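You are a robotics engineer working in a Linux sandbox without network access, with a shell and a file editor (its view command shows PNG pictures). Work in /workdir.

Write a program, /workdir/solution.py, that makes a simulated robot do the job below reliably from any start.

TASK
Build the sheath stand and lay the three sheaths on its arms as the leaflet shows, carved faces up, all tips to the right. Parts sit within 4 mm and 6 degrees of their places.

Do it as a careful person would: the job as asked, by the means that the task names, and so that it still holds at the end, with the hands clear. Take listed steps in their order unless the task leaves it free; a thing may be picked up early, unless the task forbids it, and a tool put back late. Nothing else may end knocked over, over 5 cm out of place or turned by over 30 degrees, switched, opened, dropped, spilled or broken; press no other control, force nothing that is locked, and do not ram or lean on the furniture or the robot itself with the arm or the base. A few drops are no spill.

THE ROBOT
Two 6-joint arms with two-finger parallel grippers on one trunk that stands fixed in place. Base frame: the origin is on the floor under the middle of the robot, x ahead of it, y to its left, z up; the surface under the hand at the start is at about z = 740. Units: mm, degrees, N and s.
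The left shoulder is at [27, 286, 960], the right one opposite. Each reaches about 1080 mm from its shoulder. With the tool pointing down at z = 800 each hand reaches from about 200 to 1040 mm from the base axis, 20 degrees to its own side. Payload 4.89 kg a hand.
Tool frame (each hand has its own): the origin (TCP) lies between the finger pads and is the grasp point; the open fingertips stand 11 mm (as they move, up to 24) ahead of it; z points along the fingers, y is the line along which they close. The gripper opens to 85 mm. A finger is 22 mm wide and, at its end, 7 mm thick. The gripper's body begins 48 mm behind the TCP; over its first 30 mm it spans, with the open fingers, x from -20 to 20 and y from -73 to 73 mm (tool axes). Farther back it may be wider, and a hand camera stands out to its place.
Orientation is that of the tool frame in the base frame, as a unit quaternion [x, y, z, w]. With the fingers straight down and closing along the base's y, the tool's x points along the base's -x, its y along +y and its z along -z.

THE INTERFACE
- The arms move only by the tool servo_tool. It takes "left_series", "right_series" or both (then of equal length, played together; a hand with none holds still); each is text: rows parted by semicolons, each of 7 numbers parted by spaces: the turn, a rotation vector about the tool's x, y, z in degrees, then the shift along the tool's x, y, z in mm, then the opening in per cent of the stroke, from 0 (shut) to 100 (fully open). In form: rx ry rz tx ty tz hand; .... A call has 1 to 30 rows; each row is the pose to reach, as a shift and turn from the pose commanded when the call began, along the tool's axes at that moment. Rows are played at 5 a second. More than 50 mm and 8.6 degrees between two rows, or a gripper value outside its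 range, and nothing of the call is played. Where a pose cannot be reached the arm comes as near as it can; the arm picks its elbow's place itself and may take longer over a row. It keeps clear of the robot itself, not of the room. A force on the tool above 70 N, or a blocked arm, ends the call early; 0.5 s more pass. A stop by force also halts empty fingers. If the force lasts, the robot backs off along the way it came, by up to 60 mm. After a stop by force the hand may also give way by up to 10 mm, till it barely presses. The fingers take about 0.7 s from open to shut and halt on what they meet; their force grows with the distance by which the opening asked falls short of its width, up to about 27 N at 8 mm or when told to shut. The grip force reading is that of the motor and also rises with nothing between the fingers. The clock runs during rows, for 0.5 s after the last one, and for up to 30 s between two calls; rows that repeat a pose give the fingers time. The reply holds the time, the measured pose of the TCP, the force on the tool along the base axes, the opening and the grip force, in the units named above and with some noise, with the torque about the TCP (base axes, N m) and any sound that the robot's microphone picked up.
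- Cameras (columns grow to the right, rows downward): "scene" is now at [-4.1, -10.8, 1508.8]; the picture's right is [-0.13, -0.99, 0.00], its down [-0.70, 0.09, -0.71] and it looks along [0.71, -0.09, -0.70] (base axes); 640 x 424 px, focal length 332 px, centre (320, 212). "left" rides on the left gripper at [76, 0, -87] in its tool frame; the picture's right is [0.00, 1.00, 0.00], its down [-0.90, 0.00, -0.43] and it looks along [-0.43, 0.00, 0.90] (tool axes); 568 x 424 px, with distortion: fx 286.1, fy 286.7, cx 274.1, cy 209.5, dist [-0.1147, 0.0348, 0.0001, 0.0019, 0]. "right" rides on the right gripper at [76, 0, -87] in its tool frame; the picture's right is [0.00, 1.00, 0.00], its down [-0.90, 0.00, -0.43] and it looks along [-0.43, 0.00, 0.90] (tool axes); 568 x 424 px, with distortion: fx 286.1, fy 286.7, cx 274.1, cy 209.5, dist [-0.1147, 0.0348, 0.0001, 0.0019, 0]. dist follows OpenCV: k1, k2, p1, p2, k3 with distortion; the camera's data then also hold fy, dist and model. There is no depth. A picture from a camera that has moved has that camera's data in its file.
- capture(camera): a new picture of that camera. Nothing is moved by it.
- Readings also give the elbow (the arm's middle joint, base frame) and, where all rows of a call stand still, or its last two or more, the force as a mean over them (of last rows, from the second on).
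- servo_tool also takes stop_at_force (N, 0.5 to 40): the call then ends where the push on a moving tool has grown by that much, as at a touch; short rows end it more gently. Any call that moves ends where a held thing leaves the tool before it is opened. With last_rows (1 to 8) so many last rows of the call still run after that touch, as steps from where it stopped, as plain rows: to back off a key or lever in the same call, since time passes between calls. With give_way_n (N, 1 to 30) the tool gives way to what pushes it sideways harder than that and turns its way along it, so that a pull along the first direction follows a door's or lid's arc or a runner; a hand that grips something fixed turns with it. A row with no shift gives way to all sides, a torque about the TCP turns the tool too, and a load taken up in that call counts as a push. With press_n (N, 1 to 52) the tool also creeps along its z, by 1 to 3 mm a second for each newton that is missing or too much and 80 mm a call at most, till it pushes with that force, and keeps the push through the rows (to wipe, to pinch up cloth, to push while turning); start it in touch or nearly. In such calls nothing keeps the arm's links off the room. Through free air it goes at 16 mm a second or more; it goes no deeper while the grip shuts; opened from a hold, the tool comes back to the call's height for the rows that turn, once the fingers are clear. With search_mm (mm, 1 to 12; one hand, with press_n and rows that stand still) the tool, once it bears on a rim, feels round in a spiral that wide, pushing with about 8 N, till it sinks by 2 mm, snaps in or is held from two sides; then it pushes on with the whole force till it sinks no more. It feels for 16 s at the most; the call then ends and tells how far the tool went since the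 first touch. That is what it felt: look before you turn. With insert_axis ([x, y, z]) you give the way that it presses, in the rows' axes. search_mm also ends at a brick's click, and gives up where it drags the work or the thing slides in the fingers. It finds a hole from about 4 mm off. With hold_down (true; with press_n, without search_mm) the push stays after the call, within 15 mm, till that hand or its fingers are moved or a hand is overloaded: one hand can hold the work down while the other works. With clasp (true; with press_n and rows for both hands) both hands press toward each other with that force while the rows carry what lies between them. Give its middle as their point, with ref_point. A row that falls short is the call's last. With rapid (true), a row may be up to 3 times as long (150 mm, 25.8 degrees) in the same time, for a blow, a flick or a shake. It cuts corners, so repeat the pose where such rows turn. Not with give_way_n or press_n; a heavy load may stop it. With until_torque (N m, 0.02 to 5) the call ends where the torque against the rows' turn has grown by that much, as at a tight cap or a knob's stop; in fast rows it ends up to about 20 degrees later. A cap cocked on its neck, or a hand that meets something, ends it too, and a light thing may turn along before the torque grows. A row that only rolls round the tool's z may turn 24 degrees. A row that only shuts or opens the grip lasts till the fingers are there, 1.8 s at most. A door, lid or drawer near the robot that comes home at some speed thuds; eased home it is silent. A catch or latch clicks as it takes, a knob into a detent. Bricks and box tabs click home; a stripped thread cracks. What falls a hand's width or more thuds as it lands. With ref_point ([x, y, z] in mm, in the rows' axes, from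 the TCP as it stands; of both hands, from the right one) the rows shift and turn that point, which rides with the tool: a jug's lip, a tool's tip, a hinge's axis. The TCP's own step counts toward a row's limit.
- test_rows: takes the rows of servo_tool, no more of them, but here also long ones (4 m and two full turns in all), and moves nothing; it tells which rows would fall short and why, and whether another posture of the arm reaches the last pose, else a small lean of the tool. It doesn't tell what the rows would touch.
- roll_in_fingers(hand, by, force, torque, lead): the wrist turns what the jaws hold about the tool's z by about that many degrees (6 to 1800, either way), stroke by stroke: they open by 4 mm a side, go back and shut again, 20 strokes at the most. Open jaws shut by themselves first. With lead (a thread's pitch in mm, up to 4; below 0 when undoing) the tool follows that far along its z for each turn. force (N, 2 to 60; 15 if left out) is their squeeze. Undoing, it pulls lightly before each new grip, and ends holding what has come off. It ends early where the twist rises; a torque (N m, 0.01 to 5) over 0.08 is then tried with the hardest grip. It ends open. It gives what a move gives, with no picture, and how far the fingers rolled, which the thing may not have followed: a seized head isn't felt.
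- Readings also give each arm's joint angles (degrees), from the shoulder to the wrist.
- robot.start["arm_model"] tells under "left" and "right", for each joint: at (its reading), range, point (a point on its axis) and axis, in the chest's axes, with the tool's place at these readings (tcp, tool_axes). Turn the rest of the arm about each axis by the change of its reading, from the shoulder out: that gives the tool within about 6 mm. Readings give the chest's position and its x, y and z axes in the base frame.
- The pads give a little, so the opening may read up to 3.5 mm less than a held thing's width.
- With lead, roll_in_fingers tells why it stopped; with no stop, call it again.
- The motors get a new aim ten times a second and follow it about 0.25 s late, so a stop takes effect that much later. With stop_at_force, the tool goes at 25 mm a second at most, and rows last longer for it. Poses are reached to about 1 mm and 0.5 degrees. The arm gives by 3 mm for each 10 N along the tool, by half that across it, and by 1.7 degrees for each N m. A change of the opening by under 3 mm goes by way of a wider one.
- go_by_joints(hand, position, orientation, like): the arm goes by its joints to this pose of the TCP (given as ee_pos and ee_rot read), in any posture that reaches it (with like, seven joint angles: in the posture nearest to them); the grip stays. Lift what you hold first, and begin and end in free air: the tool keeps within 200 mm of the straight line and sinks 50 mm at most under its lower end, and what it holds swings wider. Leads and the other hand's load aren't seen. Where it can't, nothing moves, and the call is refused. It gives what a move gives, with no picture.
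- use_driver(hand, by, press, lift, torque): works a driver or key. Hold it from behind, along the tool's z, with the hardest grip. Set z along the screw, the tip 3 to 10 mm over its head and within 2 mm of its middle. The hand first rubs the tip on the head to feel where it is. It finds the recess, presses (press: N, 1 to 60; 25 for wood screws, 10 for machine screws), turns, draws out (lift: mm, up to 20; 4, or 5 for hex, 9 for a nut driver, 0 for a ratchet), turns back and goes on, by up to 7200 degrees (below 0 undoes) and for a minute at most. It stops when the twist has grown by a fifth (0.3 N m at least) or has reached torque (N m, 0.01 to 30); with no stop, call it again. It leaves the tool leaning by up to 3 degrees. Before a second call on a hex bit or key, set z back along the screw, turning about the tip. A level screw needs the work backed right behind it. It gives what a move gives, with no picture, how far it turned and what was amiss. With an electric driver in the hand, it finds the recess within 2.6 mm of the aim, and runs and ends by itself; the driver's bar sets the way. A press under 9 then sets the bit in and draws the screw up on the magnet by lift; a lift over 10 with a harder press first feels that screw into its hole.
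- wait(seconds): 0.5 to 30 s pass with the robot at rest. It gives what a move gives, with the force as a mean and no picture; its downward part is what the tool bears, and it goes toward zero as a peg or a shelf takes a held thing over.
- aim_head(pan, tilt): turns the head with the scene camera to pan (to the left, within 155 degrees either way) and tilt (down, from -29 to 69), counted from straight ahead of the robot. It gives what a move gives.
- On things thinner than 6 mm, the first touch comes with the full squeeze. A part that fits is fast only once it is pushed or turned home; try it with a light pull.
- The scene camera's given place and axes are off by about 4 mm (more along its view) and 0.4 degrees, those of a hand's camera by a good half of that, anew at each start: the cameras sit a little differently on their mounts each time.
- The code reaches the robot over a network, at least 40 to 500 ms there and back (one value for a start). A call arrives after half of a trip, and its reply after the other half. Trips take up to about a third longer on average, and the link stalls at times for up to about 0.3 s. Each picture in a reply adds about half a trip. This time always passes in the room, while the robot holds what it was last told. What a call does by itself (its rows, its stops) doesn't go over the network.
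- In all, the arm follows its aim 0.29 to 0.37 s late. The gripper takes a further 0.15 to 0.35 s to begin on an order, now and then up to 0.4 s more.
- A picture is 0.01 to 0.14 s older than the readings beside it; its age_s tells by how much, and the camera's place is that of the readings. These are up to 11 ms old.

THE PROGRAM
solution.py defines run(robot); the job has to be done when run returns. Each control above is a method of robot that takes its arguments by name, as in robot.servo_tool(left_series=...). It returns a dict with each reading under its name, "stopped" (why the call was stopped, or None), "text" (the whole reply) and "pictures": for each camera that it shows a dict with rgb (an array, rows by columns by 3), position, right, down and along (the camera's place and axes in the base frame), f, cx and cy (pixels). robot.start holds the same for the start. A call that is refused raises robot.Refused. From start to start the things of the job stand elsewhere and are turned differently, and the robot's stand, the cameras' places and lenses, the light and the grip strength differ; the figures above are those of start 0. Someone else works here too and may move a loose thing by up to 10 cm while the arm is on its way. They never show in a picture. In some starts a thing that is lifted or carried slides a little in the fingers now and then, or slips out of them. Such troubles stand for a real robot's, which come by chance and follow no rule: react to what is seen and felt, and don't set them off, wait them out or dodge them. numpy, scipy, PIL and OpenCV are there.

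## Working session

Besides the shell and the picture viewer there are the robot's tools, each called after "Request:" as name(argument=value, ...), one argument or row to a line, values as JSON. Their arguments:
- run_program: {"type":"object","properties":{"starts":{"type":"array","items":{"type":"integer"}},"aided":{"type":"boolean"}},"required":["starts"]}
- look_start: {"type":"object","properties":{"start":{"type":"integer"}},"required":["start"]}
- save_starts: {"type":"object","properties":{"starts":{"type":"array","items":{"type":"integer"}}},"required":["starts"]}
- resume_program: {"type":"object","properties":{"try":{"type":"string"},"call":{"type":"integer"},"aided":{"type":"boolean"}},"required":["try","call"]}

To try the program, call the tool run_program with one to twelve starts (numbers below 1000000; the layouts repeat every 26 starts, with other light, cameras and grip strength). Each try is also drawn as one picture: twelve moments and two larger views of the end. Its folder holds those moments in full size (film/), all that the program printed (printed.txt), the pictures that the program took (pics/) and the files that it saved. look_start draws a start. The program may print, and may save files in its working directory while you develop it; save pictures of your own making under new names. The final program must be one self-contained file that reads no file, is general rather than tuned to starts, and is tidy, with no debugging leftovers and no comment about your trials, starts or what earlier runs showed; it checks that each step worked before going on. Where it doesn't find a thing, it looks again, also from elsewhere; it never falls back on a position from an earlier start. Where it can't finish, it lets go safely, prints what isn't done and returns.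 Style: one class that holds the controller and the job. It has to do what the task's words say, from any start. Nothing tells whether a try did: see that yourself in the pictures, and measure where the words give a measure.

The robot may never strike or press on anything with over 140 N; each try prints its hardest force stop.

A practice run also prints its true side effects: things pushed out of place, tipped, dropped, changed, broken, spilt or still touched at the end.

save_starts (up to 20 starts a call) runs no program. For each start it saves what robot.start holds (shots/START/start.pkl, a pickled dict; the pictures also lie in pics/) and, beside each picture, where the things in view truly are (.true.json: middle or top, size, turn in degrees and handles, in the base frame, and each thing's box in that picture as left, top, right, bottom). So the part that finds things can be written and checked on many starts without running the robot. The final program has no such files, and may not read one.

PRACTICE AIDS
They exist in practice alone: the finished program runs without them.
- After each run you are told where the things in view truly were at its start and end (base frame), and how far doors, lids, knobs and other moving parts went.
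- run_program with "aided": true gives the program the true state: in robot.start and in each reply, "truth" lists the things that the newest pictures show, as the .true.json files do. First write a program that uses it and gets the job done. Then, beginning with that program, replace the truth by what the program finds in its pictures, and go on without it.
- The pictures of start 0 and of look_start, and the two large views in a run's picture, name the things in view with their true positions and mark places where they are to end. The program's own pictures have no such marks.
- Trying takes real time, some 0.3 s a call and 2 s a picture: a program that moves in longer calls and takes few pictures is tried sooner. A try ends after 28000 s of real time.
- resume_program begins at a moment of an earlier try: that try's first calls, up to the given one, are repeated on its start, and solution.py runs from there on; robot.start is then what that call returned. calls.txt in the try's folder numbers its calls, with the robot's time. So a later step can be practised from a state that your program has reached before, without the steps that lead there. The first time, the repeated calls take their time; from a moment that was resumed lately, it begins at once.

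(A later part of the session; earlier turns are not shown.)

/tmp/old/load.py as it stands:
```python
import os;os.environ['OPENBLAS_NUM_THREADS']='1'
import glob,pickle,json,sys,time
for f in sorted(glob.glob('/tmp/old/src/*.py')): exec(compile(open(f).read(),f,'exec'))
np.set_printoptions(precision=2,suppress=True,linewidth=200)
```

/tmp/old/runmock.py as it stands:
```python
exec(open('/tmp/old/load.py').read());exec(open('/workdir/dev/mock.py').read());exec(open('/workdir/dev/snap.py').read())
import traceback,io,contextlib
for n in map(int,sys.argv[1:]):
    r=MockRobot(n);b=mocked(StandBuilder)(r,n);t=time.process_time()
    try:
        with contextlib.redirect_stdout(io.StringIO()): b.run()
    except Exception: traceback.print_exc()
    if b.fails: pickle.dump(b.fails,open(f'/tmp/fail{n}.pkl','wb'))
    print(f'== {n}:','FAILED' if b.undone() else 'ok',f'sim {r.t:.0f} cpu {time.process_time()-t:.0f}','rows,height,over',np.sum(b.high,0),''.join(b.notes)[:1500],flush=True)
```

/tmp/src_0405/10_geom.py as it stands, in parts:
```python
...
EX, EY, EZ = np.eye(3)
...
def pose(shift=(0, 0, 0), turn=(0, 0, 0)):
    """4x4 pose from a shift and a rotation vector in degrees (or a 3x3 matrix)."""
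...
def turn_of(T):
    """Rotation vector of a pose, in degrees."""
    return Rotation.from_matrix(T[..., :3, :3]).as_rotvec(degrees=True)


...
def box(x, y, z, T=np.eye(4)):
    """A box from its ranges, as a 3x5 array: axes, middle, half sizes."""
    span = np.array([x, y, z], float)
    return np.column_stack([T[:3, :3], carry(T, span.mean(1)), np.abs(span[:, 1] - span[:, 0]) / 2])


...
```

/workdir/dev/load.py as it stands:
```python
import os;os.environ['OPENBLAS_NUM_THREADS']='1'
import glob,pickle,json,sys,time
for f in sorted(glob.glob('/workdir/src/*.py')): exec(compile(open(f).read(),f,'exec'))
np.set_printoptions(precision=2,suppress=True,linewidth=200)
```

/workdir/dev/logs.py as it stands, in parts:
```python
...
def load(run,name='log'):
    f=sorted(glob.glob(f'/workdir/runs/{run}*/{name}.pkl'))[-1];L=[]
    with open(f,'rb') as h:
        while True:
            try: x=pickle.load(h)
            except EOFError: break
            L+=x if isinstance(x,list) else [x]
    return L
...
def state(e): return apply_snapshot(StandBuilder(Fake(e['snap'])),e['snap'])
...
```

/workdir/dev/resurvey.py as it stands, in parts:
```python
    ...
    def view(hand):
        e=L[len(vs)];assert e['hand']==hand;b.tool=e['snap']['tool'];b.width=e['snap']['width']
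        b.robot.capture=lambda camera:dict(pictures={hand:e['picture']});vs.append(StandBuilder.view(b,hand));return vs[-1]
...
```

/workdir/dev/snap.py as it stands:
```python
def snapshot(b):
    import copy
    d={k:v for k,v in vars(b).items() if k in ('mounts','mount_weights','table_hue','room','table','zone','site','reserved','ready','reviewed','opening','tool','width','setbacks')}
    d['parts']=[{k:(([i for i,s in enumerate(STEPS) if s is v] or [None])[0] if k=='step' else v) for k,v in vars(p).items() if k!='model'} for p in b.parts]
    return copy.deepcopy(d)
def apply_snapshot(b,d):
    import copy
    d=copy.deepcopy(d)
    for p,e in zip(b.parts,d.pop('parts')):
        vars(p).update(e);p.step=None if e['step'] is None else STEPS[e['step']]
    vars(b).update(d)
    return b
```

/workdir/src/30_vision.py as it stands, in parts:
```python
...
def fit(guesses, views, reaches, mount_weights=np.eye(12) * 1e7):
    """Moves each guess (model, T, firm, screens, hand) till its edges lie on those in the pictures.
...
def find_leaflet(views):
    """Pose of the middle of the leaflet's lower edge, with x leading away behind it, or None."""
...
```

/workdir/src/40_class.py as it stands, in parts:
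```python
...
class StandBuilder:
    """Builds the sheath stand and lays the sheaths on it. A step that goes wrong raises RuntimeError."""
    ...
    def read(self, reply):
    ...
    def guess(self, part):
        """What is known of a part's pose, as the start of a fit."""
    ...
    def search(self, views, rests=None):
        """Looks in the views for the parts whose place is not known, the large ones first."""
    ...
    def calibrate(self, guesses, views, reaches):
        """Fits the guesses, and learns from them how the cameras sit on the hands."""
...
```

```bash
cd /workdir && cat dev/resurvey.py dev/logs.py dev/dbg.py dev/ends.py build.sh; ls runs | tail -30
```

```text
"""python3 dev/resurvey.py RUNDIR... : repeats the survey on logged pictures"""
exec(open('/workdir/dev/logs.py').read())
for run in sys.argv[1:]:
    L=load(run);b=state(L[0]);vs=[]
    def view(hand):
        e=L[len(vs)];assert e['hand']==hand;b.tool=e['snap']['tool'];b.width=e['snap']['width']
        b.robot.capture=lambda camera:dict(pictures={hand:e['picture']});vs.append(StandBuilder.view(b,hand));return vs[-1]
    b.view=view;b.follow=b.travel=b.route_to=lambda *a:None
    t=time.process_time();b.survey();T=[t for e in L[:8] for t in e['truth'] or []];old=state(L[8]);out=[]
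    for p in b.parts:
        if p.T is None: out.append(p.name+' MISSING');continue
        g=b.guess(p);fit([g],vs,(2,))
        C=[t['centre'] for t in T if p.name.split()[0] in t['name'].split()] or [q.T[:3,3] for q in old.parts if q.name==p.name]
        e=np.linalg.norm(np.array(C)-p.T[:3,3],axis=1).min()
        out.append(f"{p.name[0]}{g.score*100:.0f}"+(f'<{e:.0f}>' if e>2.5 else '')+('FLIP' if 'sheath' in p.name and p.T[2,2]<0 else ''))
    print(run,' '.join(out),f'{time.process_time()-t:.0f}s',flush=True)
exec(open('/workdir/dev/load.py').read());exec(open('/workdir/dev/snap.py').read())
def load(run,name='log'):
    f=sorted(glob.glob(f'/workdir/runs/{run}*/{name}.pkl'))[-1];L=[]
    with open(f,'rb') as h:
        while True:
            try: x=pickle.load(h)
            except EOFError: break
            L+=x if isinstance(x,list) else [x]
    return L
def V(e,mount=None):
    s=e['snap'];h=e['hand']
    return make_view(e['picture'],h,s['mounts'][h] if mount is None else mount,s['table_hue'][h],s['tool'],np.concatenate([limbs(k,s['tool'][k][None],s['width'][k])[0] for k in HANDS]))
class Fake:
    def __init__(s,snap):
        s.start={}
        for h in HANDS: s.start.update({h+'_ee_pos':snap['tool'][h][:3,3],h+'_ee_rot':Rotation.from_matrix(snap['tool'][h][:3,:3]).as_quat(),h+'_grip_width':snap['width'][h],h+'_contact_force':[0,0,0]})
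def state(e): return apply_snapshot(StandBuilder(Fake(e['snap'])),e['snap'])
def draw(v,items,scale=2,gain=1.2,crop=None):
    im=cv2.resize(np.clip(v.rgb[:,:,::-1]*gain,0,255).astype('u1'),None,fx=scale,fy=scale,interpolation=cv2.INTER_CUBIC)
    for model,T,screens in items:
        i=edges_seen(model,T,v.T[:3,3],np.concatenate([screens,v.body]))[0]
        if not len(i): continue
        for p in (project(v,carry(inverse(v.T)@T,model.points[i]))+.5)*scale-.5:
            if np.abs(p).max()<9999: cv2.circle(im,(int(round(p[0])),int(round(p[1]))),0 if scale<2 else 1,(0,255,0),-1)
    return im
def show(b,v,**k): return draw(v,[(p.model,p.T,b.things(p)) for p in b.parts if p.T is not None],**k)
def sheet(ims,n,name='a'):
    ims=list(ims)
    while len(ims)%n: ims.append(ims[0]*0)
    cv2.imwrite(f'/workdir/v/{name}.png',np.vstack([np.hstack(ims[i:i+n]) for i in range(0,len(ims),n)]))
def lines(v,segs,at,half=55,scale=9,gain=1.1):
    im=cv2.resize(np.clip((v.rgb[:,:,::-1]/255.)**.6*255*gain,0,255).astype('u1'),None,fx=scale,fy=scale,interpolation=cv2.INTER_CUBIC)
    for T,a,b in segs:
        Q=carry(inverse(v.T)@T,np.linspace(a,b,8))
        if Q[:,2].min()<10: continue
        P=(project(v,Q)+.5)*scale-.5
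        cv2.polylines(im,[np.round(P*8).astype(np.int32)],False,(0,255,0),1,cv2.LINE_AA,3)
    c=np.clip(project(v,carry(inverse(v.T),at)),half,np.array([568,424])-half).astype(int)
    return im[(c[1]-half)*scale:(c[1]+half)*scale,(c[0]-half)*scale:(c[0]+half)*scale]
def segs_of(v,model,T,screens):
    i=edges_seen(model,T,v.T[:3,3],np.concatenate([screens,v.body]))[0]
    return [(T,model.points[k]-model.along[k]*.6,model.points[k]+model.along[k]*.6) for k in i]

import pickle,time,traceback
def say(*a): print(*a,file=open('dbg.txt','a'),flush=True)
np.set_printoptions(precision=2,suppress=True,linewidth=250)
_fit=fit
LAST=Record(guesses=[])
def fit(guesses,*a,**k):
    r=_fit(guesses,*a,**k);LAST.guesses=guesses;return r
_refit=refit
def refit(*a):
    g=_refit(*a);LAST.best=g.score;return g
_ff=find_fallen
def find_fallen(model,views,screens,lump):
    r=_ff(model,views,screens,lump);b=sorted(r,key=lambda g:-g.score)[:1];say('   FALLEN lump',len(lump),lump.mean(0),[(round(g.score,2),g.T[:3,3],g.T[2,:3]) for g in b]);return r
_face=face_up
def face_up(g,v):
    r=_face(g,v)
    if r: say('     face',r)
    return r
def scores(): return ' '.join([f'{g.score:.2f}/{g.sight:.1f}' for g in LAST.guesses if g.sight>.3][:6])
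class Tap:
    def __init__(s,robot): s.r=robot;s.start=robot.start;s.Refused=robot.Refused;s.n=0;s.last=None
    def __getattr__(s,name):
        def call(**k):
            s.n+=1;r=getattr(s.r,name)(**k)
            if name=='capture': s.last=r
            return r
        return call
class Dbg(StandBuilder):
    def __init__(s,robot):
        s.truth=[];s.k=0;super().__init__(Tap(robot))
    def at(s): return f"[{s.reply['t']:.0f}s c{s.robot.n} v{s.k} cpu{time.process_time():.0f}]"
    def view(s,hand):
        v=super().view(hand);r=s.robot.last;s.truth=r.get('truth') or [];s.k+=1
        pickle.dump(dict(picture=r['pictures'][hand],hand=hand,truth=r.get('truth'),t=s.reply['t'],snap=snapshot(s),call=s.robot.n),open('log.pkl','ab'))
        return v
    def advance(s):
        pickle.dump(dict(call=s.robot.n,snap=snapshot(s),v=s.k),open('marks.pkl','ab'))
        try: super().advance()
        except (RuntimeError,s.robot.Refused) as e:
            say('!!!',s.at(),e,[f.name for f in traceback.extract_tb(e.__traceback__)][1:],scores());raise
        except Exception: say(traceback.format_exc());raise
    def recover(s):
        try: super().recover()
        except RuntimeError as e: say('!!! in recover',s.at(),e,[f.name for f in traceback.extract_tb(e.__traceback__)][1:]);raise
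        except Exception: say(traceback.format_exc());raise
    def look_for(s,part):
        say('   LOOK FOR',part.name,part.last,s.at());super().look_for(part)
        say('   FOUND',s.at(),None if part.T is None else (part.T[:3,3],part.T[2,:3]),scores())
        if part.T is not None: s.tell(part)
    def nudge(s,part):
        say('   NUDGE',part.name,part.T[:3,3],s.at());super().nudge(part);say('   NUDGED',part.T is None,part.last)
    def shift_stand(s,move,fixed):
        say('   SHIFT',move,s.base.T[:3,3],s.at());r=super().shift_stand(move,fixed);say('   SHIFTED',r,s.base.T[:3,3],s.reply['stopped']);return r
    def survey(s):
        super().survey();say('survey',s.at(),'missing',[p.name for p in s.missing()],'mounts',*[np.r_[M[:3,3],turn_of(M)] for M in s.mounts.values()],'leaflet',s.room[0][:,3])
    def mount(s,step):
        say('MOUNT',step.name,step.seat[:3,3],s.at());super().mount(step)
    def set_down(s,part,goals):
        say('SET DOWN',part.name,s.at());super().set_down(part,goals)
        if part.T is not None: say('   down at',part.T[:3,3],turn_of(part.T),scores());s.tell(part)
    def slide_base(s,plan):
        say('SLIDE',plan.move,plan.hand,s.at());super().slide_base(plan)
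        if s.base.T is not None: say('   slid to',s.base.T[:3,3],turn_of(s.base.T),'wanted',plan.poses[-1][:3,3],turn_of(plan.poses[-1]),scores());s.tell(s.base)
    def rock_in(s,part,step,aim):
        super().rock_in(part,step,aim);D=inverse(s.frame_of(step)@step.seat)@part.T;say('     rocked',D[:3,3],s.reply['stopped'] and 'STOP')
    def close_on(s,hand,part,place,grip,width):
        say('  close',hand,part.name,s.at(),'grip',grip[:3,3],grip[:3,2],grip[:3,1],scores());s.tell(part)
        super().close_on(hand,part,place,grip,width);say('     width',s.width[hand],'want',round(width,1),'F',s.reply[hand+'_contact_force'])
    def push(s,hand,shift,force,mm=1.5):
        a=s.tool[hand];r=super().push(hand,shift,force,mm)
        if r or np.linalg.norm(shift)<26: say('     push',round(np.linalg.norm(shift),1),'went',round(apart(a,s.tool[hand])[0],1),'STOP' if r else '','F',s.reply[hand+'_contact_force'])
        return r
    def check_hold(s,part,views):
        a=part.held;r=super().check_hold(part,views);say('     hold',r,f'{LAST.best:.2f}','moved',(inverse(a)@part.held)[:3,3],turn_of(inverse(a)@part.held));return r
    def align(s,part,step):
        super().align(part,step);D=inverse(s.frame_of(step)@step.seat)@part.T
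        say('   align',s.at(),scores(),'part',D[:3,3],turn_of(D));s.tell(part)
    def inspect(s,steps,views):
        super().inspect(steps,views);say('   inspect',s.at(),scores())
        for st in steps:
            p=s.sitter(st)
            if p: say('     ',p.name,p.sits,getattr(p,'miss',np.zeros(0)).ravel(),turn_of(inverse(s.base.T@p.seat)@p.T));s.tell(p,True)
    def lose(s,part):
        say('   LOST',part.name,s.at(),scores());super().lose(part)
    def tell(s,part,seat=False):
        near=[t for t in s.truth if part.name.split()[0] in t['name'].split() and np.linalg.norm(part.T[:3,3]-t['centre'])<25]
        for t in sorted(near,key=lambda t:np.linalg.norm(part.T[:3,3]-t['centre']))[:1]:
            extra=[]
            for b in s.truth:
                if seat and b['name']=='stand base': extra=['true off seat',carry(inverse(pose(b['centre'],EZ*b['yaw'])),np.array(t['centre'],float))-part.seat[:3,3],'dyaw',t['yaw']-b['yaw']]
            say('        truth-mine',t['centre']-part.T[:3,3],'tilt',t['tilt'],*extra)
def records(path):
    L=[]
    with open(path,'rb') as h:
        while True:
            try: L.append(pickle.load(h))
            except EOFError: return L
def restore(robot,run,call):
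    import glob
    d=sorted(glob.glob(f'/workdir/runs/{run}*'))[-1]
    m=[m for m in records(d+'/marks.pkl') if m['call']==call][-1];e=records(d+'/log.pkl')[0]
    if 'left_ee_pos' not in robot.start: robot.start=robot.wait(seconds=.5)
    b=apply_snapshot(Dbg(robot),m['snap']);b.read(robot.start);b.robot.n=call
    b.lens=make_view(e['picture'],e['hand'],np.eye(4),None,b.tool,b.arm('left'))
    return b
_righted=righted
def righted(guess,views):
    keep=LAST.guesses;T=_righted(guess,views)
    if apart(T,guess.T)[1]>90 and len(views)<8: say('   RIGHTED',guess.model.stuff,round(guess.score,2),guess.T[:3,3],[round(g.support,1) for g in LAST.guesses[:2]])
    LAST.guesses=keep
    return T
def run(robot):
    b=Dbg(robot);b.run();say('END',b.at(),[s.name for s in b.undone()])
"""python3 dev/ends.py RUN... : true end errors (aided runs), from the truth beside the last pictures"""
exec(open('/workdir/dev/logs.py').read())
for d in sorted(sum([glob.glob(f'/workdir/runs/{r}_*') for r in sys.argv[1:]],[])):
    L=load(d.split('/')[-1]);T=[t for e in L[-2:] for t in e['truth'] or []]
    B=[t for t in T if t['name']=='stand base']
    if not B: print(d,'no truth');continue
    base=pose(B[0]['centre'],EZ*B[0]['yaw']);out=[]
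    for s in STEPS:
        c=[t for t in T if s.name.split()[0] in t['name'].split()]
        if not c: out.append('   ?   ');continue
        P=np.array([carry(inverse(base),np.array(t['centre'],float))-s.seat[:3,3] for t in c]);k=np.linalg.norm(P,axis=1).argmin()
        n=np.linalg.norm(P[k]);out.append('X' if n>30 else f"{n:.1f}/{c[k]['tilt']:.0f}"+(str(P[k].round(1)) if n>2.8 else ''))
    print(d.split('/')[-1],' '.join(out))
#!/bin/sh
# ./build.sh            final file;  ./build.sh dbg [extra.py]   with logging
cd /workdir; cat src/*.py > solution.py
[ "$1" = dbg ] && cat dev/snap.py dev/dbg.py $2 >> solution.py
python3 -m py_compile solution.py && rm -rf __pycache__
020_start56
021_start27
021_start53
021_start56
022_start25
022_start6
023_start108
023_start115
023_start116
023_start117
023_start118
023_start119
023_start121
023_start122
023_start123
023_start124
023_start127
023_start128
024_start130
024_start131
024_start132
024_start133
024_start135
024_start136
024_start137
024_start138
024_start139
024_start140
024_start146
024_start151
```

```bash
cd /workdir && export OPENBLAS_NUM_THREADS=1 && cat > dev/cal.py <<'EOF'
"""python3 dev/cal.py RUNDIR...: caches the first search of the survey and tries calibrations"""
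exec(open('/workdir/dev/logs.py').read())
np.set_printoptions(precision=2,suppress=True,linewidth=200)
def first(run):
    L=load(run);b=state(L[0]);vs=[]
    for e in L[:8]:
        hand=e['hand'];b.tool=e['snap']['tool'];b.width=e['snap']['width']
        b.robot.capture=lambda camera:dict(pictures={hand:e['picture']});vs.append(StandBuilder.view(b,hand))
    leaflet=find_leaflet(vs)
    b.room = np.array([box((-8, 8), (-218, 218), (0, 305), leaflet @ pose(turn=EY * 27))])
    b.table = (520, 1260), leaflet[1, 3] + np.array([-720, 700])
    f=f'/workdir/v/first_{run}.pkl'
    if os.path.exists(f):
        for p,T in zip(b.parts,pickle.load(open(f,'rb'))): p.T=T
    else:
        b.search(vs,2);pickle.dump([p.T for p in b.parts],open(f,'wb'))
    return L,b,vs
def mstr(M): return ' '.join(str(np.r_[m[:3,3],turn_of(m)]) for m in M.values())
def errs(L,found,guesses):
    T=[t for e in L[:8] for t in e['truth'] or []];out=[]
    for p,g in zip(found,guesses):
        C=[t['centre'] for t in T if p.name.split()[0] in t['name'].split()]
        e=np.linalg.norm(np.array(C)-g.T[:3,3],axis=1).min() if C else 0
        out.append(f"{p.name[0]}{g.score*100:.0f}"+(f'<{e:.0f}>' if e>2.5 else ''))
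    return ' '.join(out)
import os
if __name__=='__main__':
  for run in sys.argv[1:]:
    L,b,vs=first(run)
    found=[p for p in b.parts if p.T is not None];guesses=[b.guess(p) for p in found]
    fit(guesses,vs,(2,));print(run,errs(L,found,guesses));print('final',mstr(L[-1]['snap']['mounts']))
    w=b.mount_weights
    for k in range(4):
        b.mount_weights=w
        b.calibrate(guesses,vs,(8,8,6,6,4,4,3,3,2,2));print('   ',mstr(b.mounts));print('      ',errs(L,found,guesses))
EOF
(python3 dev/cal.py 024_start140 > v/o1.txt &  python3 dev/cal.py 024_start136 > v/o2.txt; wait); cat v/o1.txt v/o2.txt
```

```text
024_start140 b54 u59 u62 r67 a59 a64 a61 a64 a53 a31<7> f63 f62 d46<10> r34<9> p34<8>
final [ 1.62  0.39  1.63  0.03 -0.07  0.01] [ 4.26  0.06  1.34 -0.39  0.4  -0.39]
    [ 1.7   0.87  1.24  0.09 -0.02  0.1 ] [ 5.38 -4.4  -0.16 -0.89 -0.05 -0.62]
       b72 u76 u82 r83 a72 a77 a70 a69 a53 a35<6> f59 f60 d61 r47<5> p45<4>
    [ 1.84  0.76  1.18  0.07 -0.05  0.14] [ 4.12  0.54  0.06 -0.37  0.41 -0.24]
       b89 u76 u82 r83 a74 a77 a69 a74 a67 a58<8> f62 f60 d71 r76 p65
    [ 1.83  0.87  1.05  0.09 -0.04  0.11] [ 3.34  1.33  0.28 -0.27  0.52 -0.18]
       b90 u76 u82 r83 a81 a77 a70 a81 a75 a54<8> f61 f60 d72 r80 p64
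    [ 1.83  0.89  1.05  0.09 -0.04  0.11] [ 3.31  1.36  0.3  -0.26  0.52 -0.18]
       b90 u76 u82 r83 a81 a77 a70 a81 a75 a54<8> f62 f61 d72 r80 p64
024_start136 b59 u67 u67 r80 a56 a62 a57<8> a60 a58 a55 f63 f55 d59 r55 p65
final [-1.53 -0.31 -0.64 -0.17  0.06 -0.16] [-1.61 -0.28 -1.53 -0.07  0.11 -0.18]
    [-1.26  0.34 -1.19 -0.08  0.09 -0.11] [-1.99  0.07 -2.14 -0.03  0.16 -0.21]
       b88 u83 u78 r85 a77 a76 a57<8> a66 a69 a72 f64 f60 d64 r76 p72
    [-1.28  0.35 -1.2  -0.08  0.09 -0.11] [-2.01  0.07 -2.13 -0.03  0.16 -0.21]
       b88 u83 u78 r85 a77 a77 a57<8> a66 a69 a72 f66 f60 d64 r76 p72
    [-1.29  0.35 -1.21 -0.08  0.1  -0.11] [-2.01  0.06 -2.13 -0.03  0.16 -0.21]
       b88 u83 u78 r85 a77 a76 a58<8> a66 a69 a73 f63 f60 d64 r76 p72
    [-1.3   0.35 -1.21 -0.08  0.1  -0.11] [-2.02  0.05 -2.12 -0.03  0.16 -0.21]
       b88 u83 u78 r85 a77 a76 a58<8> a66 a69 a73 f62 f59 d64 r76 p73
```

```bash
cd /workdir && export OPENBLAS_NUM_THREADS=1 && cat > dev/t.py <<'EOF'
__name__='x'
exec(open('/workdir/dev/cal.py').read())
for run in sys.argv[1:]:
    print(run)
    for sched in [(8,8,6,6,4,4,3,3,2,2),(12,12,12,10,10,10,8,8,8,6,6,6,4,4,3,3,2,2),(8,)*12+(6,6,6,4,4,3,3,2,2), (12,12,10,10,8,8,6,6,4,4,3)*2+(2,2)]:
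        L,b,vs=first(run)
        found=[p for p in b.parts if p.T is not None];guesses=[b.guess(p) for p in found]
        t=time.process_time();b.calibrate(guesses,vs,sched);print('   ',mstr(b.mounts),errs(L,found,guesses),f'{time.process_time()-t:.0f}s',flush=True)
    print('   ',mstr(L[-1]['snap']['mounts']),'final')
EOF
(timeout 570 python3 dev/t.py 024_start140 024_start130 024_start131 024_start132 > v/o1.txt &  timeout 570 python3 dev/t.py 024_start133 024_start135 024_start137 024_start151 > v/o2.txt; wait); cat v/o1.txt v/o2.txt
```

```text
024_start140
    [ 1.69  0.87  1.24  0.09 -0.02  0.1 ] [ 5.39 -4.41 -0.15 -0.89 -0.05 -0.62] b72 u76 u82 r83 a72 a77 a70 a69 a53 a35<6> f61 f62 d61 r47<5> p46<4> 9s
    [ 1.82  0.85  1.02  0.09 -0.04  0.11] [ 3.34  1.33  0.27 -0.27  0.52 -0.18] b90 u76 u82 r83 a81 a77 a69 a81 a75 a54<8> f61 f61 d72 r80 p64 16s
    [ 1.82  0.85  1.02  0.09 -0.04  0.11] [ 3.34  1.33  0.27 -0.27  0.52 -0.18] b90 u76 u82 r83 a81 a77 a69 a81 a75 a54<8> f62 f62 d72 r80 p64 18s
    [ 1.82  0.85  1.02  0.09 -0.04  0.11] [ 3.34  1.33  0.27 -0.27  0.52 -0.18] b90 u76 u82 r83 a81 a77 a70 a81 a75 a54<8> f61 f60 d71 r80 p64 20s
    [ 1.62  0.39  1.63  0.03 -0.07  0.01] [ 4.26  0.06  1.34 -0.39  0.4  -0.39] final
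024_start130
    [-0.85 -0.83  4.14  0.23  0.16  0.14] [-0.7   0.53  0.95 -0.1   0.16  0.24] b83 u82 u76 r84 a77 a78 a77 a72 a52<7> a67 f37<4> f37<4> d69 r80 p70 8s
    [-0.81 -0.8   4.09  0.24  0.16  0.15] [-0.67  0.46  0.97 -0.11  0.15  0.24] b83 u81 u76 r84 a77 a78 a78 a72 a54<7> a67 f38<4> f37<4> d69 r80 p69 15s
    [-0.81 -0.8   4.09  0.24  0.16  0.15] [-0.67  0.46  0.97 -0.11  0.15  0.24] b83 u81 u76 r84 a77 a78 a78 a72 a54<7> a67 f38<4> f38<4> d69 r80 p69 18s
    [-0.79 -0.82  4.09  0.23  0.16  0.15] [-0.67  0.44  0.98 -0.12  0.15  0.24] b83 u81 u76 r84 a77 a78 a78 a72 a54<7> a67 f37<4> f37<4> d69 r80 p69 20s
    [-0.75 -0.77  4.71  0.2   0.12  0.12] [-0.55  0.5   1.89 -0.13  0.17  0.19] final
024_start131
    [ 1.89  0.48  2.79  0.12  0.18 -0.29] [-0.67 -1.5   1.24 -0.14  0.15  0.04] b88 u86 u83 r87 a78 a79 a75 a85 a65 a82 f72 f68 d74 r78 p66 9s
    [ 1.89  0.47  2.79  0.12  0.18 -0.29] [-0.66 -1.5   1.24 -0.14  0.15  0.04] b88 u86 u83 r87 a78 a79 a75 a85 a65 a82 f72 f67 d74 r78 p66 16s
    [ 1.89  0.47  2.8   0.12  0.18 -0.29] [-0.66 -1.5   1.24 -0.14  0.15  0.04] b88 u86 u83 r87 a78 a79 a75 a85 a65 a82 f72 f68 d74 r78 p66 18s
    [ 1.89  0.48  2.8   0.12  0.18 -0.29] [-0.66 -1.5   1.24 -0.14  0.15  0.04] b88 u86 u83 r87 a78 a79 a75 a85 a64 a82 f71 f68 d74 r78 p66 19s
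    [ 2.01  0.13  3.21  0.13  0.17 -0.22] [-1.44 -1.68  1.62 -0.21  0.18  0.03] final
024_start132
    [-1.93  1.68  1.09 -0.11  0.21 -0.11] [-2.14 -0.97 -2.12  0.02  0.12  0.05] b84 u81 u82 r86 a73 a74 a76 a78 a42<9> a78 f44<5> f43<5> d63 r74 p75 9s
    [-1.92  1.68  1.12 -0.11  0.2  -0.12] [-2.15 -0.94 -2.12  0.02  0.12  0.05] b84 u81 u82 r86 a74 a74 a76 a78 a42<9> a78 f45<5> f45<5> d63 r74 p75 15s
    [-1.91  1.67  1.11 -0.11  0.2  -0.12] [-2.16 -0.93 -2.11  0.02  0.12  0.05] b84 u81 u82 r86 a74 a74 a76 a78 a42<9> a78 f44<5> f45<5> d63 r74 p75 18s
    [-1.93  1.66  1.12 -0.12  0.2  -0.12] [-2.13 -0.98 -2.13  0.02  0.12  0.05] b84 u81 u82 r86 a73 a74 a76 a78 a42<9> a78 f36<4> f46<5> d63 r74 p75 22s
    [-1.76  1.44  2.12 -0.11  0.2  -0.12] [-1.34 -0.9  -1.04  0.07  0.11  0.02] final
024_start133
    [ 0.73 -3.34  1.62  0.02 -0.14 -0.23] [-0.66 -0.49 -3.4  -0.22  0.1  -0.23] b81 u77 u84 r82 a69 a77 a74 a45<7> a57 a61 f35<4> f39<5> d60 r75 p68 8s
    [ 0.66 -3.3   1.51  0.03 -0.12 -0.23] [-0.38 -0.94 -3.33 -0.29  0.07 -0.26] b81 u78 u84 r82 a70 a77 a73 a54<8> a57 a61 f38<4> f37<5> d60 r75 p68 16s
    [ 0.65 -3.32  1.53  0.03 -0.12 -0.22] [-0.31 -0.99 -3.28 -0.29  0.07 -0.26] b81 u77 u84 r82 a70 a77 a73 a54<8> a57 a61 f36<5> f37<5> d60 r75 p68 18s
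    [ 0.67 -3.31  1.5   0.03 -0.12 -0.22] [-0.34 -0.96 -3.3  -0.29  0.07 -0.26] b81 u78 u84 r82 a70 a76 a73 a54<8> a57 a61 f38<4> f37<5> d60 r75 p68 19s
    [ 0.6  -3.73  1.86  0.1  -0.14 -0.21] [-0.67 -0.48 -3.51 -0.22  0.04 -0.1 ] final
024_start135
    [-0.71  2.    0.73  0.09  0.13 -0.17] [ 2.91 -1.   -1.5  -0.19  0.02  0.18] b87 u85 u85 r83 a79 a80 a81 a81 a72 a76 f67 f66 d63 r80 p60 9s
    [-0.72  1.99  0.73  0.08  0.13 -0.17] [ 2.91 -1.01 -1.51 -0.19  0.02  0.18] b87 u85 u85 r83 a79 a80 a81 a81 a72 a76 f66 f67 d63 r80 p60 15s
    [-0.71  2.    0.73  0.09  0.13 -0.17] [ 2.91 -0.99 -1.51 -0.19  0.02  0.18] b87 u85 u85 r83 a79 a80 a81 a81 a72 a77 f66 f65 d63 r80 p60 16s
    [-0.71  1.99  0.74  0.08  0.13 -0.17] [ 2.9  -1.02 -1.51 -0.2   0.02  0.18] b87 u85 u85 r83 a79 a80 a81 a81 a72 a76 f66 f66 d63 r80 p60 21s
    [-1.22  1.42  1.13  0.01  0.1  -0.15] [ 2.79 -0.49  0.01 -0.19  0.08  0.14] final
024_start137
    [-1.17  1.19  0.32 -0.05 -0.17  0.12] [ 0.84  1.13  1.5   0.    0.04 -0.39] b86 u79 u73 r72 a74 a71 a72 a66 a68 a75 f61 f61 d65 r77 p60 7s
    [-1.15  1.19  0.32 -0.06 -0.17  0.12] [ 0.84  1.13  1.5   0.    0.04 -0.39] b86 u79 u73 r73 a74 a71 a72 a66 a68 a75 f60 f61 d65 r78 p60 15s
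    [-1.15  1.19  0.33 -0.06 -0.17  0.12] [ 0.84  1.13  1.5   0.    0.04 -0.39] b86 u79 u73 r73 a74 a71 a72 a66 a68 a75 f62 f59 d65 r78 p60 18s
    [-1.15  1.18  0.32 -0.06 -0.17  0.12] [ 0.83  1.13  1.5   0.    0.04 -0.39] b86 u79 u73 r73 a74 a71 a72 a66 a68 a75 f62 f60 d65 r78 p60 21s
    [-1.18  0.76  0.86 -0.03 -0.22  0.06] [ 0.16  1.47  2.33  0.    0.03 -0.36] final
024_start151
    [ 2.13 -0.19  0.39 -0.01 -0.15 -0.09] [-0.92  0.45 -6.74 -0.01  0.06  0.01] b86 u82 u83 r84 a75 a76 a74 a49<9> a56<8> a73 f61 f60 d70 r79 p59 8s
    [ 2.15 -0.2   0.39 -0.01 -0.16 -0.09] [-0.92  0.44 -6.75 -0.01  0.06  0.01] b86 u82 u83 r84 a75 a76 a74 a49<9> a56<8> a73 f62 f59 d70 r79 p59 15s
    [ 2.14 -0.2   0.39 -0.01 -0.15 -0.09] [-0.92  0.45 -6.75 -0.01  0.06  0.01] b86 u82 u83 r84 a75 a76 a74 a49<9> a56<8> a73 f61 f59 d70 r79 p59 18s
    [ 2.13 -0.21  0.39 -0.01 -0.15 -0.09] [-0.93  0.43 -6.74 -0.01  0.06  0.  ] b86 u82 u83 r84 a75 a76 a74 a49<9> a56<8> a73 f62 f60 d70 r79 p59 20s
    [ 2.    0.12  1.47  0.05 -0.18 -0.07] [-0.95  0.38 -6.46  0.05 -0.02  0.14] final
```

```bash
cd /workdir && cat dev/ed.py && grep -n "8, 8, 6, 6" src/*.py && cat dev/mock.py dev/runmock.py | head -150
```

```text
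def sub(p,*pairs):
    p='/workdir/'+p;s=open(p).read()
    for a,b in pairs:
        assert s.count(a)==1,(a,s.count(a))
        s=s.replace(a,b)
    open(p,'w').write(s)
def swap(path,a,b,new):
    s=open('/workdir/'+path).read();i=s.index(a);j=s.index(b,i);open('/workdir/'+path,'w').write(s[:i]+new+s[j:])
C='src/40_class.py'
src/40_class.py:262:        self.calibrate(guesses, views, (8, 8, 6, 6, 4, 4, 3, 3, 2, 2))
"""Kinematic stand-in for the robot, with perception replaced by the true state."""
def layout(n,rng):
    T={}
    for f in glob.glob(f'/workdir/shots/{n%26}/pics/*.true.json'):
        for t in json.load(open(f))['things']: T[(t['name'],tuple(t['centre']))]=t
    out=[]
    for t in T.values():
        name=t['name'].replace('stand ','').replace('finished ','').replace('brass ','')
        if name not in KIT: continue
        if name=='upright': P=lying(KIT[name],EX*rng.choice([-1,1]),t['centre'],90-t['yaw'])
        else: P=pose(t['centre'],EZ*t['yaw']);P[2,3]=TABLE-KIT[name].corners[:,2].min()
        out.append([name,P])
    if n>=100:
        done=[]
        for e in sorted(out,key=lambda e:-KIT[e[0]].half.prod()):
            for k in range(3000):
                far=(35 if e[0] in('base','upright') or 'sheath' in e[0] else 60)*(1+k/300)
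                spin=rng.uniform(-180,180) if e[0] in('rail','finial') or rng.random()<(.5 if e[0]=='base' else .2) and e[0]!='upright' else rng.uniform(-15,15)+180*(e[0]!='base')*rng.integers(2)
                P=shifted(e[1],rng.uniform(-far,far,3)*(1,1,0));P[:3,:3]=pose(turn=EZ*spin)[:3,:3]@P[:3,:3]
                B=placed(P,KIT[e[0]].boxes);C=corners_of(B).reshape(-1,3)
                if C[:,0].min()>585 and C[:,0].max()<1120 and -660<C[:,1].min() and C[:,1].max()<660 and (not done or gaps(B[None],np.concatenate(done))[0]>14): break
            e[1]=P;done.append(B)
    base=[P for nm,P in out if nm=='base'][0].copy();base[1,3]=np.clip(base[1,3]*.5+rng.uniform(-30,30)*(n>=100),-70,70)
    C=corners_of(np.concatenate([placed(P,KIT[nm].boxes) for nm,P in out])).reshape(-1,3);base[1,3]=np.clip(base[1,3],C[:,1].max()-640,C[:,1].min()+640)
    B=np.concatenate([placed(P,KIT[nm].boxes) for nm,P in out]);C=corners_of(B).reshape(-1,3)
    near=C[np.abs(C[:,1]-base[1,3])<225]
    return out,pose((max(near[:,0].max()+18,1040,C[:,0].min()+440),base[1,3],TABLE))
class MockRobot:
    class Refused(Exception): pass
    def __init__(s,n):
        d=pickle.load(open(f'/workdir/shots/{n%26}/start.pkl','rb'));s.pic=d['pictures']['left']
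        s.T={h:pose(d[h+'_ee_pos'],Rotation.from_quat(d[h+'_ee_rot']).as_matrix()) for h in HANDS};s.w=dict.fromkeys(HANDS,85.);s.t=0;s.calls=0;s.pics=0;s.closing=0
        s.start=s.reply();s.ctl=None;s.trace=[]
    def reply(s):
        r=dict(t=round(s.t,1),stopped=None,text='')
        for h in HANDS: r.update({h+'_ee_pos':s.T[h][:3,3].copy(),h+'_ee_rot':Rotation.from_matrix(s.T[h][:3,:3]).as_quat(),h+'_grip_width':s.w[h],h+'_contact_force':[0,0,0],h+'_wrist_torque':[0,0,0]})
        return r
    def wait(s,seconds): s.t+=seconds;return s.reply()
    def servo_tool(s,**kw):
        s.calls+=1
        for h in HANDS:
            if h+'_series' not in kw: continue
            rows=np.array([r.split() for r in kw[h+'_series'].split(';')],float);assert len(rows)<=30
            P=[s.T[h]]+[s.T[h]@pose(r[3:6],r[:3]) for r in rows]
            for a,b in zip(P,P[1:]):
                far,turn=apart(a,b);assert far<=50 and turn<=8.6,(far,turn)
                assert leeway(joints(h,b))>-1,joints(h,b)
            s.T[h]=P[-1];w=rows[-1,6]*.85
            if w==0 and s.w[h]>0 and s.ctl.load_of(h) is None: s.w[h]=s.closing
            elif w>0: s.w[h]=w
        s.t+=len(rows)*.2+.8
        return s.reply()
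def mocked(cls):
    class M(cls):
        def __init__(s,robot,n):
            super().__init__(robot);robot.ctl=s;s.n=n;s.notes=[];s.rng=np.random.default_rng(n);s.slid=0;s.high=[];s.fails=[]
            c=robot.pic;s.lens=Record(rgb=c['rgb'],fx=c['f'],fy=c['fy'],cx=c['cx'],cy=c['cy'],dist=c['dist'])
        def view(s,hand): s.robot.pics+=1;return None
        def observe(s,views): pass
        global best_lying
        def best_lying(guess,view): return guess.T
        def check_hold(s,part,views):
            if s.n>=100 and s.rng.random()<.06 and s.slid<4 and part.T[2,3]>770 and gaps(placed(part.T,part.model.boxes)[None],s.things(part))[0]>2:
                k=min(1,part.model.half.max()/40);s.slid+=1
                part.held=pose((s.rng.uniform(-12,12)*k,0,s.rng.uniform(-2,5)*k),EY*s.rng.uniform(-18,18))@part.held;part.T=s.tool[part.hand]@part.held;s.notes.append('~')
            return 1
        def align(s,part,step): s.robot.pics+=2;s.check_hold(part,None)
        def vantages(s,hand,target,parts,*a):
            t=super().vantages(hand,target,[],*a);return t[s.rng.permutation(min(len(t),40))]
        def travel(s,hand,goal,beyond=()):
            part=s.load_of(hand)
            if part and s.n>=100 and s.rng.random()<.03:
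                at=between(s.tool[hand],goal,s.rng.random())[:3,3];part.hand=None
                for k in range(999):
                    up=part.model.rests[s.rng.integers(len(part.model.rests))];P=lying(part.model,up,at+s.rng.normal(0,30+k/3,3),s.rng.uniform(0,360))
                    if gaps(placed(P,part.model.boxes)[None],s.things(part))[0]>6 and P[0,3]>s.zone[0][0]+20: break
                part.T=P;s.notes.append(f'[DROP {P[0,3]:.0f},{P[1,3]:.0f} up{up.astype(int)}]');raise RuntimeError('slip')
            super().travel(hand,goal,beyond)
        def shed(s,part):
            super().shed(part);s.notes.append('[SHED]');part.T=lying(part.model,part.model.rests[0],part.last,0)
        def nudge(s,part):
            a=part.T;s.robot.closing=0;s.pressed='';super().nudge(part);s.notes.append(s.pressed)
            if part.T is None:
                part.T=pose(part.last,a[:3,:3])
                if a[2,3]>TABLE+28 and (np.abs(carry(inverse(s.base.T),part.T[:3,3]))>s.base.model.half)[:2].any():
                    part.T[2,3]-=28
                    while gaps(placed(part.T,part.model.boxes)[None],placed(s.base.T,s.base.model.core))[0]<0: part.T=shifted(part.T,unit(part.last-a[:3,3])*2)
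            s.notes.append(f'[NUDGE {a[:2,3].round()}>{part.T[:2,3].round()}]')
        def push(s,hand,shift,force,mm=1.5):
            if force==3 and shift[2]==-30: super().push(hand,-EZ*8,force);return True
            return super().push(hand,shift,force,mm)
        def shift_stand(s,move,fixed):
            r=super().shift_stand(move,fixed);s.notes.append(f'[SHIFT {move[:2].round()} {r}]');return r
        def servo(s,hand,poses,**o):
            p=s.load_of(hand)
            if 'press_n' in o: s.pressed='P'
            if p and not o and len(poses)>3:
                P=np.array(poses)@p.held;s.high.append([len(P),np.maximum(P[:,2,3]-TABLE,0).sum(),((P[:,0,3]>s.base.T[0,3]-70)&(P[:,2,3]>840)).sum()])
            return super().servo(hand,poses,**o)
        def advance(s):
            snap=snapshot(s)
            try: super().advance()
            except RuntimeError as e:
                if str(e)!='slip': s.notes.append(f'\n   !!{e} {[f.name for f in traceback.extract_tb(e.__traceback__)][2:]}\n   ');s.fails.append(snap)
                raise
            except Exception: s.notes.append(traceback.format_exc());raise
        def inspect(s,steps,views):
            for st in steps: p=s.sitter(st);p.sits=True;p.T=s.base.T@p.seat
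        def close_on(s,hand,part,place,grip,width):
            s.notes.append(('>' if part.hand else ' '+part.name[:3]+':')+hand[0]+(f"{inverse(grip)[:3,:3].T[:,2]@[0,0,0]+(grip@[0,0,12,1])[0]:.0f}" if 'sheath' in part.name else ''))
            s.robot.closing=width-1;return super().close_on(hand,part,place,grip,width)
        def set_down(s,part,goals):
            super().set_down(part,goals);s.notes.append(f'(down {part.T[0,3]:.0f},{part.T[1,3]:.0f}'+(f',{turn_of(part.T)[2]:.0f})' if part is s.base else ')'))
        def slide_base(s,plan):
            super().slide_base(plan);s.notes.append(f'(slid {s.base.T[0,3]:.0f},{s.base.T[1,3]:.0f},{turn_of(s.base.T)[2]:.0f} by {plan.move[2]:.0f} tilt {np.degrees(np.arccos(-plan.grip[2,2])):.0f})')
        def take_vantage(s,*a):
            r=super().take_vantage(*a)
            if not r: s.notes.append('[NOVIEW]')
            return r
        def survey(s):
            s.overview()
            L,leaflet=layout(s.n,np.random.default_rng(s.n))
            for name,P in L: [p for p in s.parts if p.name==name and p.T is None][0].T=P
            s.room = np.array([box((-8, 8), (-218, 218), (0, 305), leaflet @ pose(turn=EY * 27))])
            s.furnish(leaflet)
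    return M
exec(open('/workdir/dev/load.py').read());exec(open('/workdir/dev/mock.py').read());exec(open('/workdir/dev/snap.py').read())
import traceback,io,contextlib
for n in map(int,sys.argv[1:]):
    r=MockRobot(n);b=mocked(StandBuilder)(r,n);t=time.process_time()
    try:
        with contextlib.redirect_stdout(io.StringIO()): b.run()
    except Exception: traceback.print_exc()
    if b.fails: pickle.dump(b.fails,open(f'/tmp/fail{n}.pkl','wb'))
    print(f'== {n}:','FAILED' if b.undone() else 'ok',f'sim {r.t:.0f} cpu {time.process_time()-t:.0f}','rows,height,over',np.sum(b.high,0),''.join(b.notes)[:1500],flush=True)
```

```bash
cd /workdir && for s in 151 133 136 140 131 137; do echo "== $s"; grep -n -B3 -A6 '!!!' runs/024_start$s/dbg.txt | cut -c1-220 | head -50; done
```

```text
== 151
91-        truth-mine [-0.47  0.04  0.62] tilt 2 true off seat [ 0.33  0.96 -0.6 ] dyaw 1.0
92-MOUNT arm [ 75.  -21.3  65.6] [384s c165 v48 cpu174]
93-   LOST arm [397s c167 v49 cpu180] 0.83/0.4 0.77/0.8 0.25/1.0 0.78/1.0
94:!!! [397s c167 v49 cpu184] the arm is not where it was ['advance', 'mount', 'mount', 'fetch', 'pick', 'take'] 0.23/1.0 0.20/1.0 0.18/1.0 0.19/1.0
95-   LOOK FOR arm [669.47  55.59 751.5 ] [413s c171 v49 cpu184]
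96-   FALLEN lump 233 [667.46  63.9  753.27] [(np.float64(0.55), array([669.48,  56.33, 747.17]), array([1.  , 0.01, 0.05]))]
97-   FALLEN lump 162 [ 853.84 -106.59  764.75] [(np.float64(0.34), array([857.96, -98.89, 757.71]), array([-0.99, -0.01,  0.1 ]))]
98-   FALLEN lump 14 [ 666.33 -118.98  760.71] [(np.float64(0.18), array([ 643.4 , -136.51,  765.01]), array([-0.89, -0.04, -0.45]))]
99-   FOUND [429s c180 v53 cpu286] (array([669.36,  62.37, 751.5 ]), array([-0.,  0.,  1.])) 0.10/1.0 0.09/1.0 0.09/1.0 0.11/1.0 0.10/1.0 0.11/1.0
100-        truth-mine [ 0.64 -0.37 -0.5 ] tilt 0
== 133
80-        truth-mine [-0.91  0.7  -0.83] tilt 2 true off seat [ 0.36 -0.01 -1.6 ] dyaw 1.0
81-MOUNT arm [ 75.  -21.3  65.6] [363s c152 v44 cpu168]
82-   LOST dark sheath [370s c154 v45 cpu170] 0.78/0.4 0.67/0.3 0.78/1.0 0.66/1.0 0.69/1.0 0.34/0.6
83:!!! [370s c154 v45 cpu171] the dark sheath is not where it was ['advance', 'mount', 'mount', 'fetch', 'pick', 'take'] 0.78/0.4 0.67/0.3 0.78/1.0 0.66/1.0 0.69/1.0 0.34/0.6
84-   LOOK FOR dark sheath [ 815.8  -431.34  750.  ] [382s c158 v45 cpu171]
85-   FALLEN lump 4173 [ 809.26 -420.86  763.22] [(np.float64(0.65), array([ 815.39, -431.63,  750.54]), array([ 0.01,  0.02, -1.  ]))]
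86-   FOUND [396s c166 v49 cpu220] (array([ 815.62, -431.53,  750.  ]), array([ 0.,  0., -1.])) 0.57/1.0 0.65/1.0 0.65/1.0 0.51/1.0 0.59/1.0 0.65/1.0
87-        truth-mine [0.38 0.53 0.  ] tilt 0
88-MOUNT arm [ 75.  -21.3  65.6] [396s c166 v49 cpu220]
89-  close right arm [431s c168 v50 cpu223] grip [  0.   -22.91  16.76] [ 0.    0.5  -0.87] [-1.  0.  0.] 0.78/1.0 0.54/1.0
== 136
219-        truth-mine [0.82 0.62 0.43] tilt 0 true off seat [0.3  0.69 0.3 ] dyaw -59.0
220-MOUNT dark sheath [  0.  -26.   74.2] [780s c345 v110 cpu283]
221-   LOST pale sheath [790s c347 v111 cpu287] 0.55/0.8 0.30/0.7
222:!!! [790s c347 v111 cpu290] the pale sheath is not where it was ['advance', 'mount', 'mount', 'fetch', 'pick', 'take'] 0.03/0.3 0.05/0.4 0.05/0.4
223-   LOOK FOR pale sheath [ 830.45 -242.91  750.  ] [802s c351 v111 cpu290]
224-   FALLEN lump 3072 [ 840.74 -232.24  759.02] [(np.float64(0.68), array([ 830.74, -237.42,  750.32]), array([ 0.01,  0.01, -1.  ]))]
225-   FOUND [815s c359 v115 cpu331] (array([ 831.07, -237.33,  750.  ]), array([0., 0., 1.])) 0.64/1.0 0.67/1.0 0.66/1.0 0.51/1.0 0.59/1.0 0.66/1.0
226-        truth-mine [-0.07  0.33 -0.  ] tilt 0
227-MOUNT dark sheath [  0.  -26.   74.2] [815s c359 v115 cpu331]
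228-     carved True
== 140
126-     rocked [-0.03 -2.38 11.5 ] STOP
127-     push 12.1 went 0.4 STOP F [0.6, -0.1, 0.8]
128-     push 29.3 went 4.4 STOP F [0.5, -0.7, 0.0]
129:!!! [510s c261 v54 cpu187] the rail does not go in ['advance', 'mount', 'mount', 'bring', 'insert'] 0.81/0.5 0.78/0.9 0.72/0.6
130-MOUNT rail [  0.   42.1 195.7] [515s c263 v54 cpu187]
131-     hold True 0.77 moved [ 2.02 -0.01  0.29] [ 0.01 -0.14 -0.02]
132-   align [524s c267 v56 cpu192] 0.77/0.5 0.75/0.9 0.64/0.9 part [ 0.18 -1.52 41.36] [-0.12  0.3  -0.02]
133-        truth-mine [0.2  0.28 1.87] tilt 1
134-     push 30.0 went 5.0 STOP F [0.6, 0.8, 0.9]
135-     push 29.8 went 4.8 STOP F [0.6, -0.3, 0.9]
--
278-        truth-mine [ 0.87 -0.42  0.93] tilt 2 true off seat [0.  2.  0.8] dyaw 1.0
279-MOUNT red sheath [  0.  -26.  129.2] [981s c488 v127 cpu325]
280-   LOST pale sheath [993s c490 v128 cpu332] 0.73/0.8 0.32/0.7
281:!!! [993s c490 v128 cpu335] the pale sheath is not where it was ['advance', 'mount', 'mount', 'fetch', 'pick', 'take'] 
282-   LOOK FOR pale sheath [ 740.66 -240.5   750.  ] [1006s c494 v128 cpu335]
283-   FALLEN lump 2635 [ 733.23 -235.45  757.23] [(np.float64(0.7), array([ 745.19, -237.78,  749.64]), array([ 0.  ,  0.01, -1.  ]))]
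284-   FOUND [1018s c502 v132 cpu372] (array([ 745.07, -237.65,  750.  ]), array([ 0., -0., -1.])) 0.70/1.0 0.70/1.0 0.70/1.0 0.51/1.0 0.56/1.0 0.70/1.0
285-        truth-mine [-0.07  0.65  0.  ] tilt 0
286-MOUNT red sheath [  0.  -26.  129.2] [1018s c502 v132 cpu372]
287-     carved True
== 131
205-     push 21.0 went 21.8  F [0.4, 0.7, -1.2]
206-   down at [710.91 -98.25 754.5 ] [  0.   -0.  100.7] 0.82/0.5 0.49/1.0 0.77/0.7
207-        truth-mine [1.09 1.25 0.5 ] tilt 0
208:!!! [904s c369 v101 cpu400] the finial had to be laid down for another grip ['advance', 'mount', 'mount'] 0.82/0.5 0.49/1.0 0.77/0.7
209-MOUNT finial [ 75.   16.  223.7] [914s c372 v101 cpu400]
210-  close right finial [920s c374 v102 cpu403] grip [-6.74 -3.89 13.48] [ 0.43  0.25 -0.87] [-0.5   0.87  0.  ] 0.68/1.0 0.68/1.0
211-        truth-mine [-0.75  0.45  0.5 ] tilt 0
212-     width 21.7 want 22 F [-0.4, -0.6, 0.6]
213-     hold True 0.51 moved [-0.69 -0.38  0.3 ] [ 0.01 -0.02  0.  ]
214-   align [942s c382 v104 cpu408] 0.53/0.7 0.70/0.6 part [ 4.25 -3.54 28.19] [-0.22  0.12 59.75]
--
241-        truth-mine [-0.92  0.37  0.  ] tilt 0
242-     width 36.1 want 35.2 F [-0.7, 0.1, 0.1]
243-     hold False 0.33 moved [0. 0. 0.] [0. 0. 0.]
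244:!!! [1056s c439 v117 cpu478] the dark sheath is not seen in the right hand ['advance', 'mount', 'mount', 'fetch', 'hand_over'] 0.16/0.6 0.10/0.9 0.13/0.9 0.16/0.8 0.18/0.9 0.15/0.9
245-MOUNT dark sheath [  0.  -26.   74.2] [1093s c441 v117 cpu478]
246-     hold True 0.35 moved [-1.76  0.04 -0.32] [-0.   -1.47 -0.04]
247-  close left dark sheath [1100s c445 v119 cpu518] grip [-32.15 -12.18   0.  ] [0.17 0.98 0.  ] [0. 0. 1.] 0.36/0.8 0.19/0.8
248-        truth-mine [-1.23  0.09 -1.07] tilt 31
249-     width 20.1 want 19.0 F [-0.4, 0.3, -0.8]
250-     hold True 0.67 moved [-0.62 -0.02 -0.03] [ 0.02 -0.06  0.13]
== 137
51-     push 29.3 went 9.5 STOP F [-0.1, 0.6, 1.0]
52-     push 29.6 went 23.4 STOP F [-0.3, -0.1, 1.0]
53-     hold False 0.33 moved [ 0. -0.  0.] [ 0. -0.  0.]
54:!!! [307s c108 v33 cpu176] the rail is not seen where it should be ['advance', 'mount', 'mount', 'bring', 'insert', 'align', 'align'] 0.73/0.3 0.66/1.0 0.76/0.5
55-MOUNT rail [  0.   42.1 195.7] [312s c110 v33 cpu176]
56-     hold True 0.45 moved [-0.73  0.    3.21] [-0.01  2.56 -0.01]
57-   align [320s c114 v35 cpu217] 0.45/0.5 0.76/0.8 0.66/0.9 part [-1.59  0.27 43.47] [ 0.28  2.69 -0.17]
58-        truth-mine [-0.32  0.38 -2.28] tilt 4
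59-     push 29.7 went 14.9 STOP F [-0.2, -0.2, -0.5]
60-     push 5.5 went 2.8 STOP F [-0.5, -0.4, 0.9]
--
174-        truth-mine [0.75 0.6  0.5 ] tilt 0
175-     width 21.5 want 22 F [-0.1, 0.7, 1.2]
176-   LOST finial [763s c291 v91 cpu353] 0.64/1.0 0.64/1.0
177:!!! [763s c291 v91 cpu353] the finial slipped out of the fingers ['advance', 'mount', 'mount', 'fetch', 'pick', 'follow', 'servo'] 0.64/1.0 0.64/1.0
178-   LOOK FOR finial [872.86 312.85 799.7 ] [774s c296 v91 cpu353]
179-   FALLEN lump 142 [880.07 309.52 755.17] [(np.float64(0.58), array([880.21, 309.26, 753.68]), array([0.01, 0.03, 1.  ]))]
180-   FOUND [786s c304 v95 cpu387] (array([879.84, 309.41, 754.5 ]), array([-0., -0.,  1.])) 0.14/0.6 0.13/0.6 0.13/0.4 0.15/0.4 0.13/0.4 0.16/0.6
181-        truth-mine [0.16 0.59 0.5 ] tilt 0
182-MOUNT finial [ 75.   16.  223.7] [786s c304 v95 cpu387]
183-  close left finial [820s c306 v96 cpu390] grip [-3.89 -6.74 13.48] [ 0.25  0.43 -0.87] [-0.87  0.5   0.  ] 0.67/1.0 0.67/1.0
```

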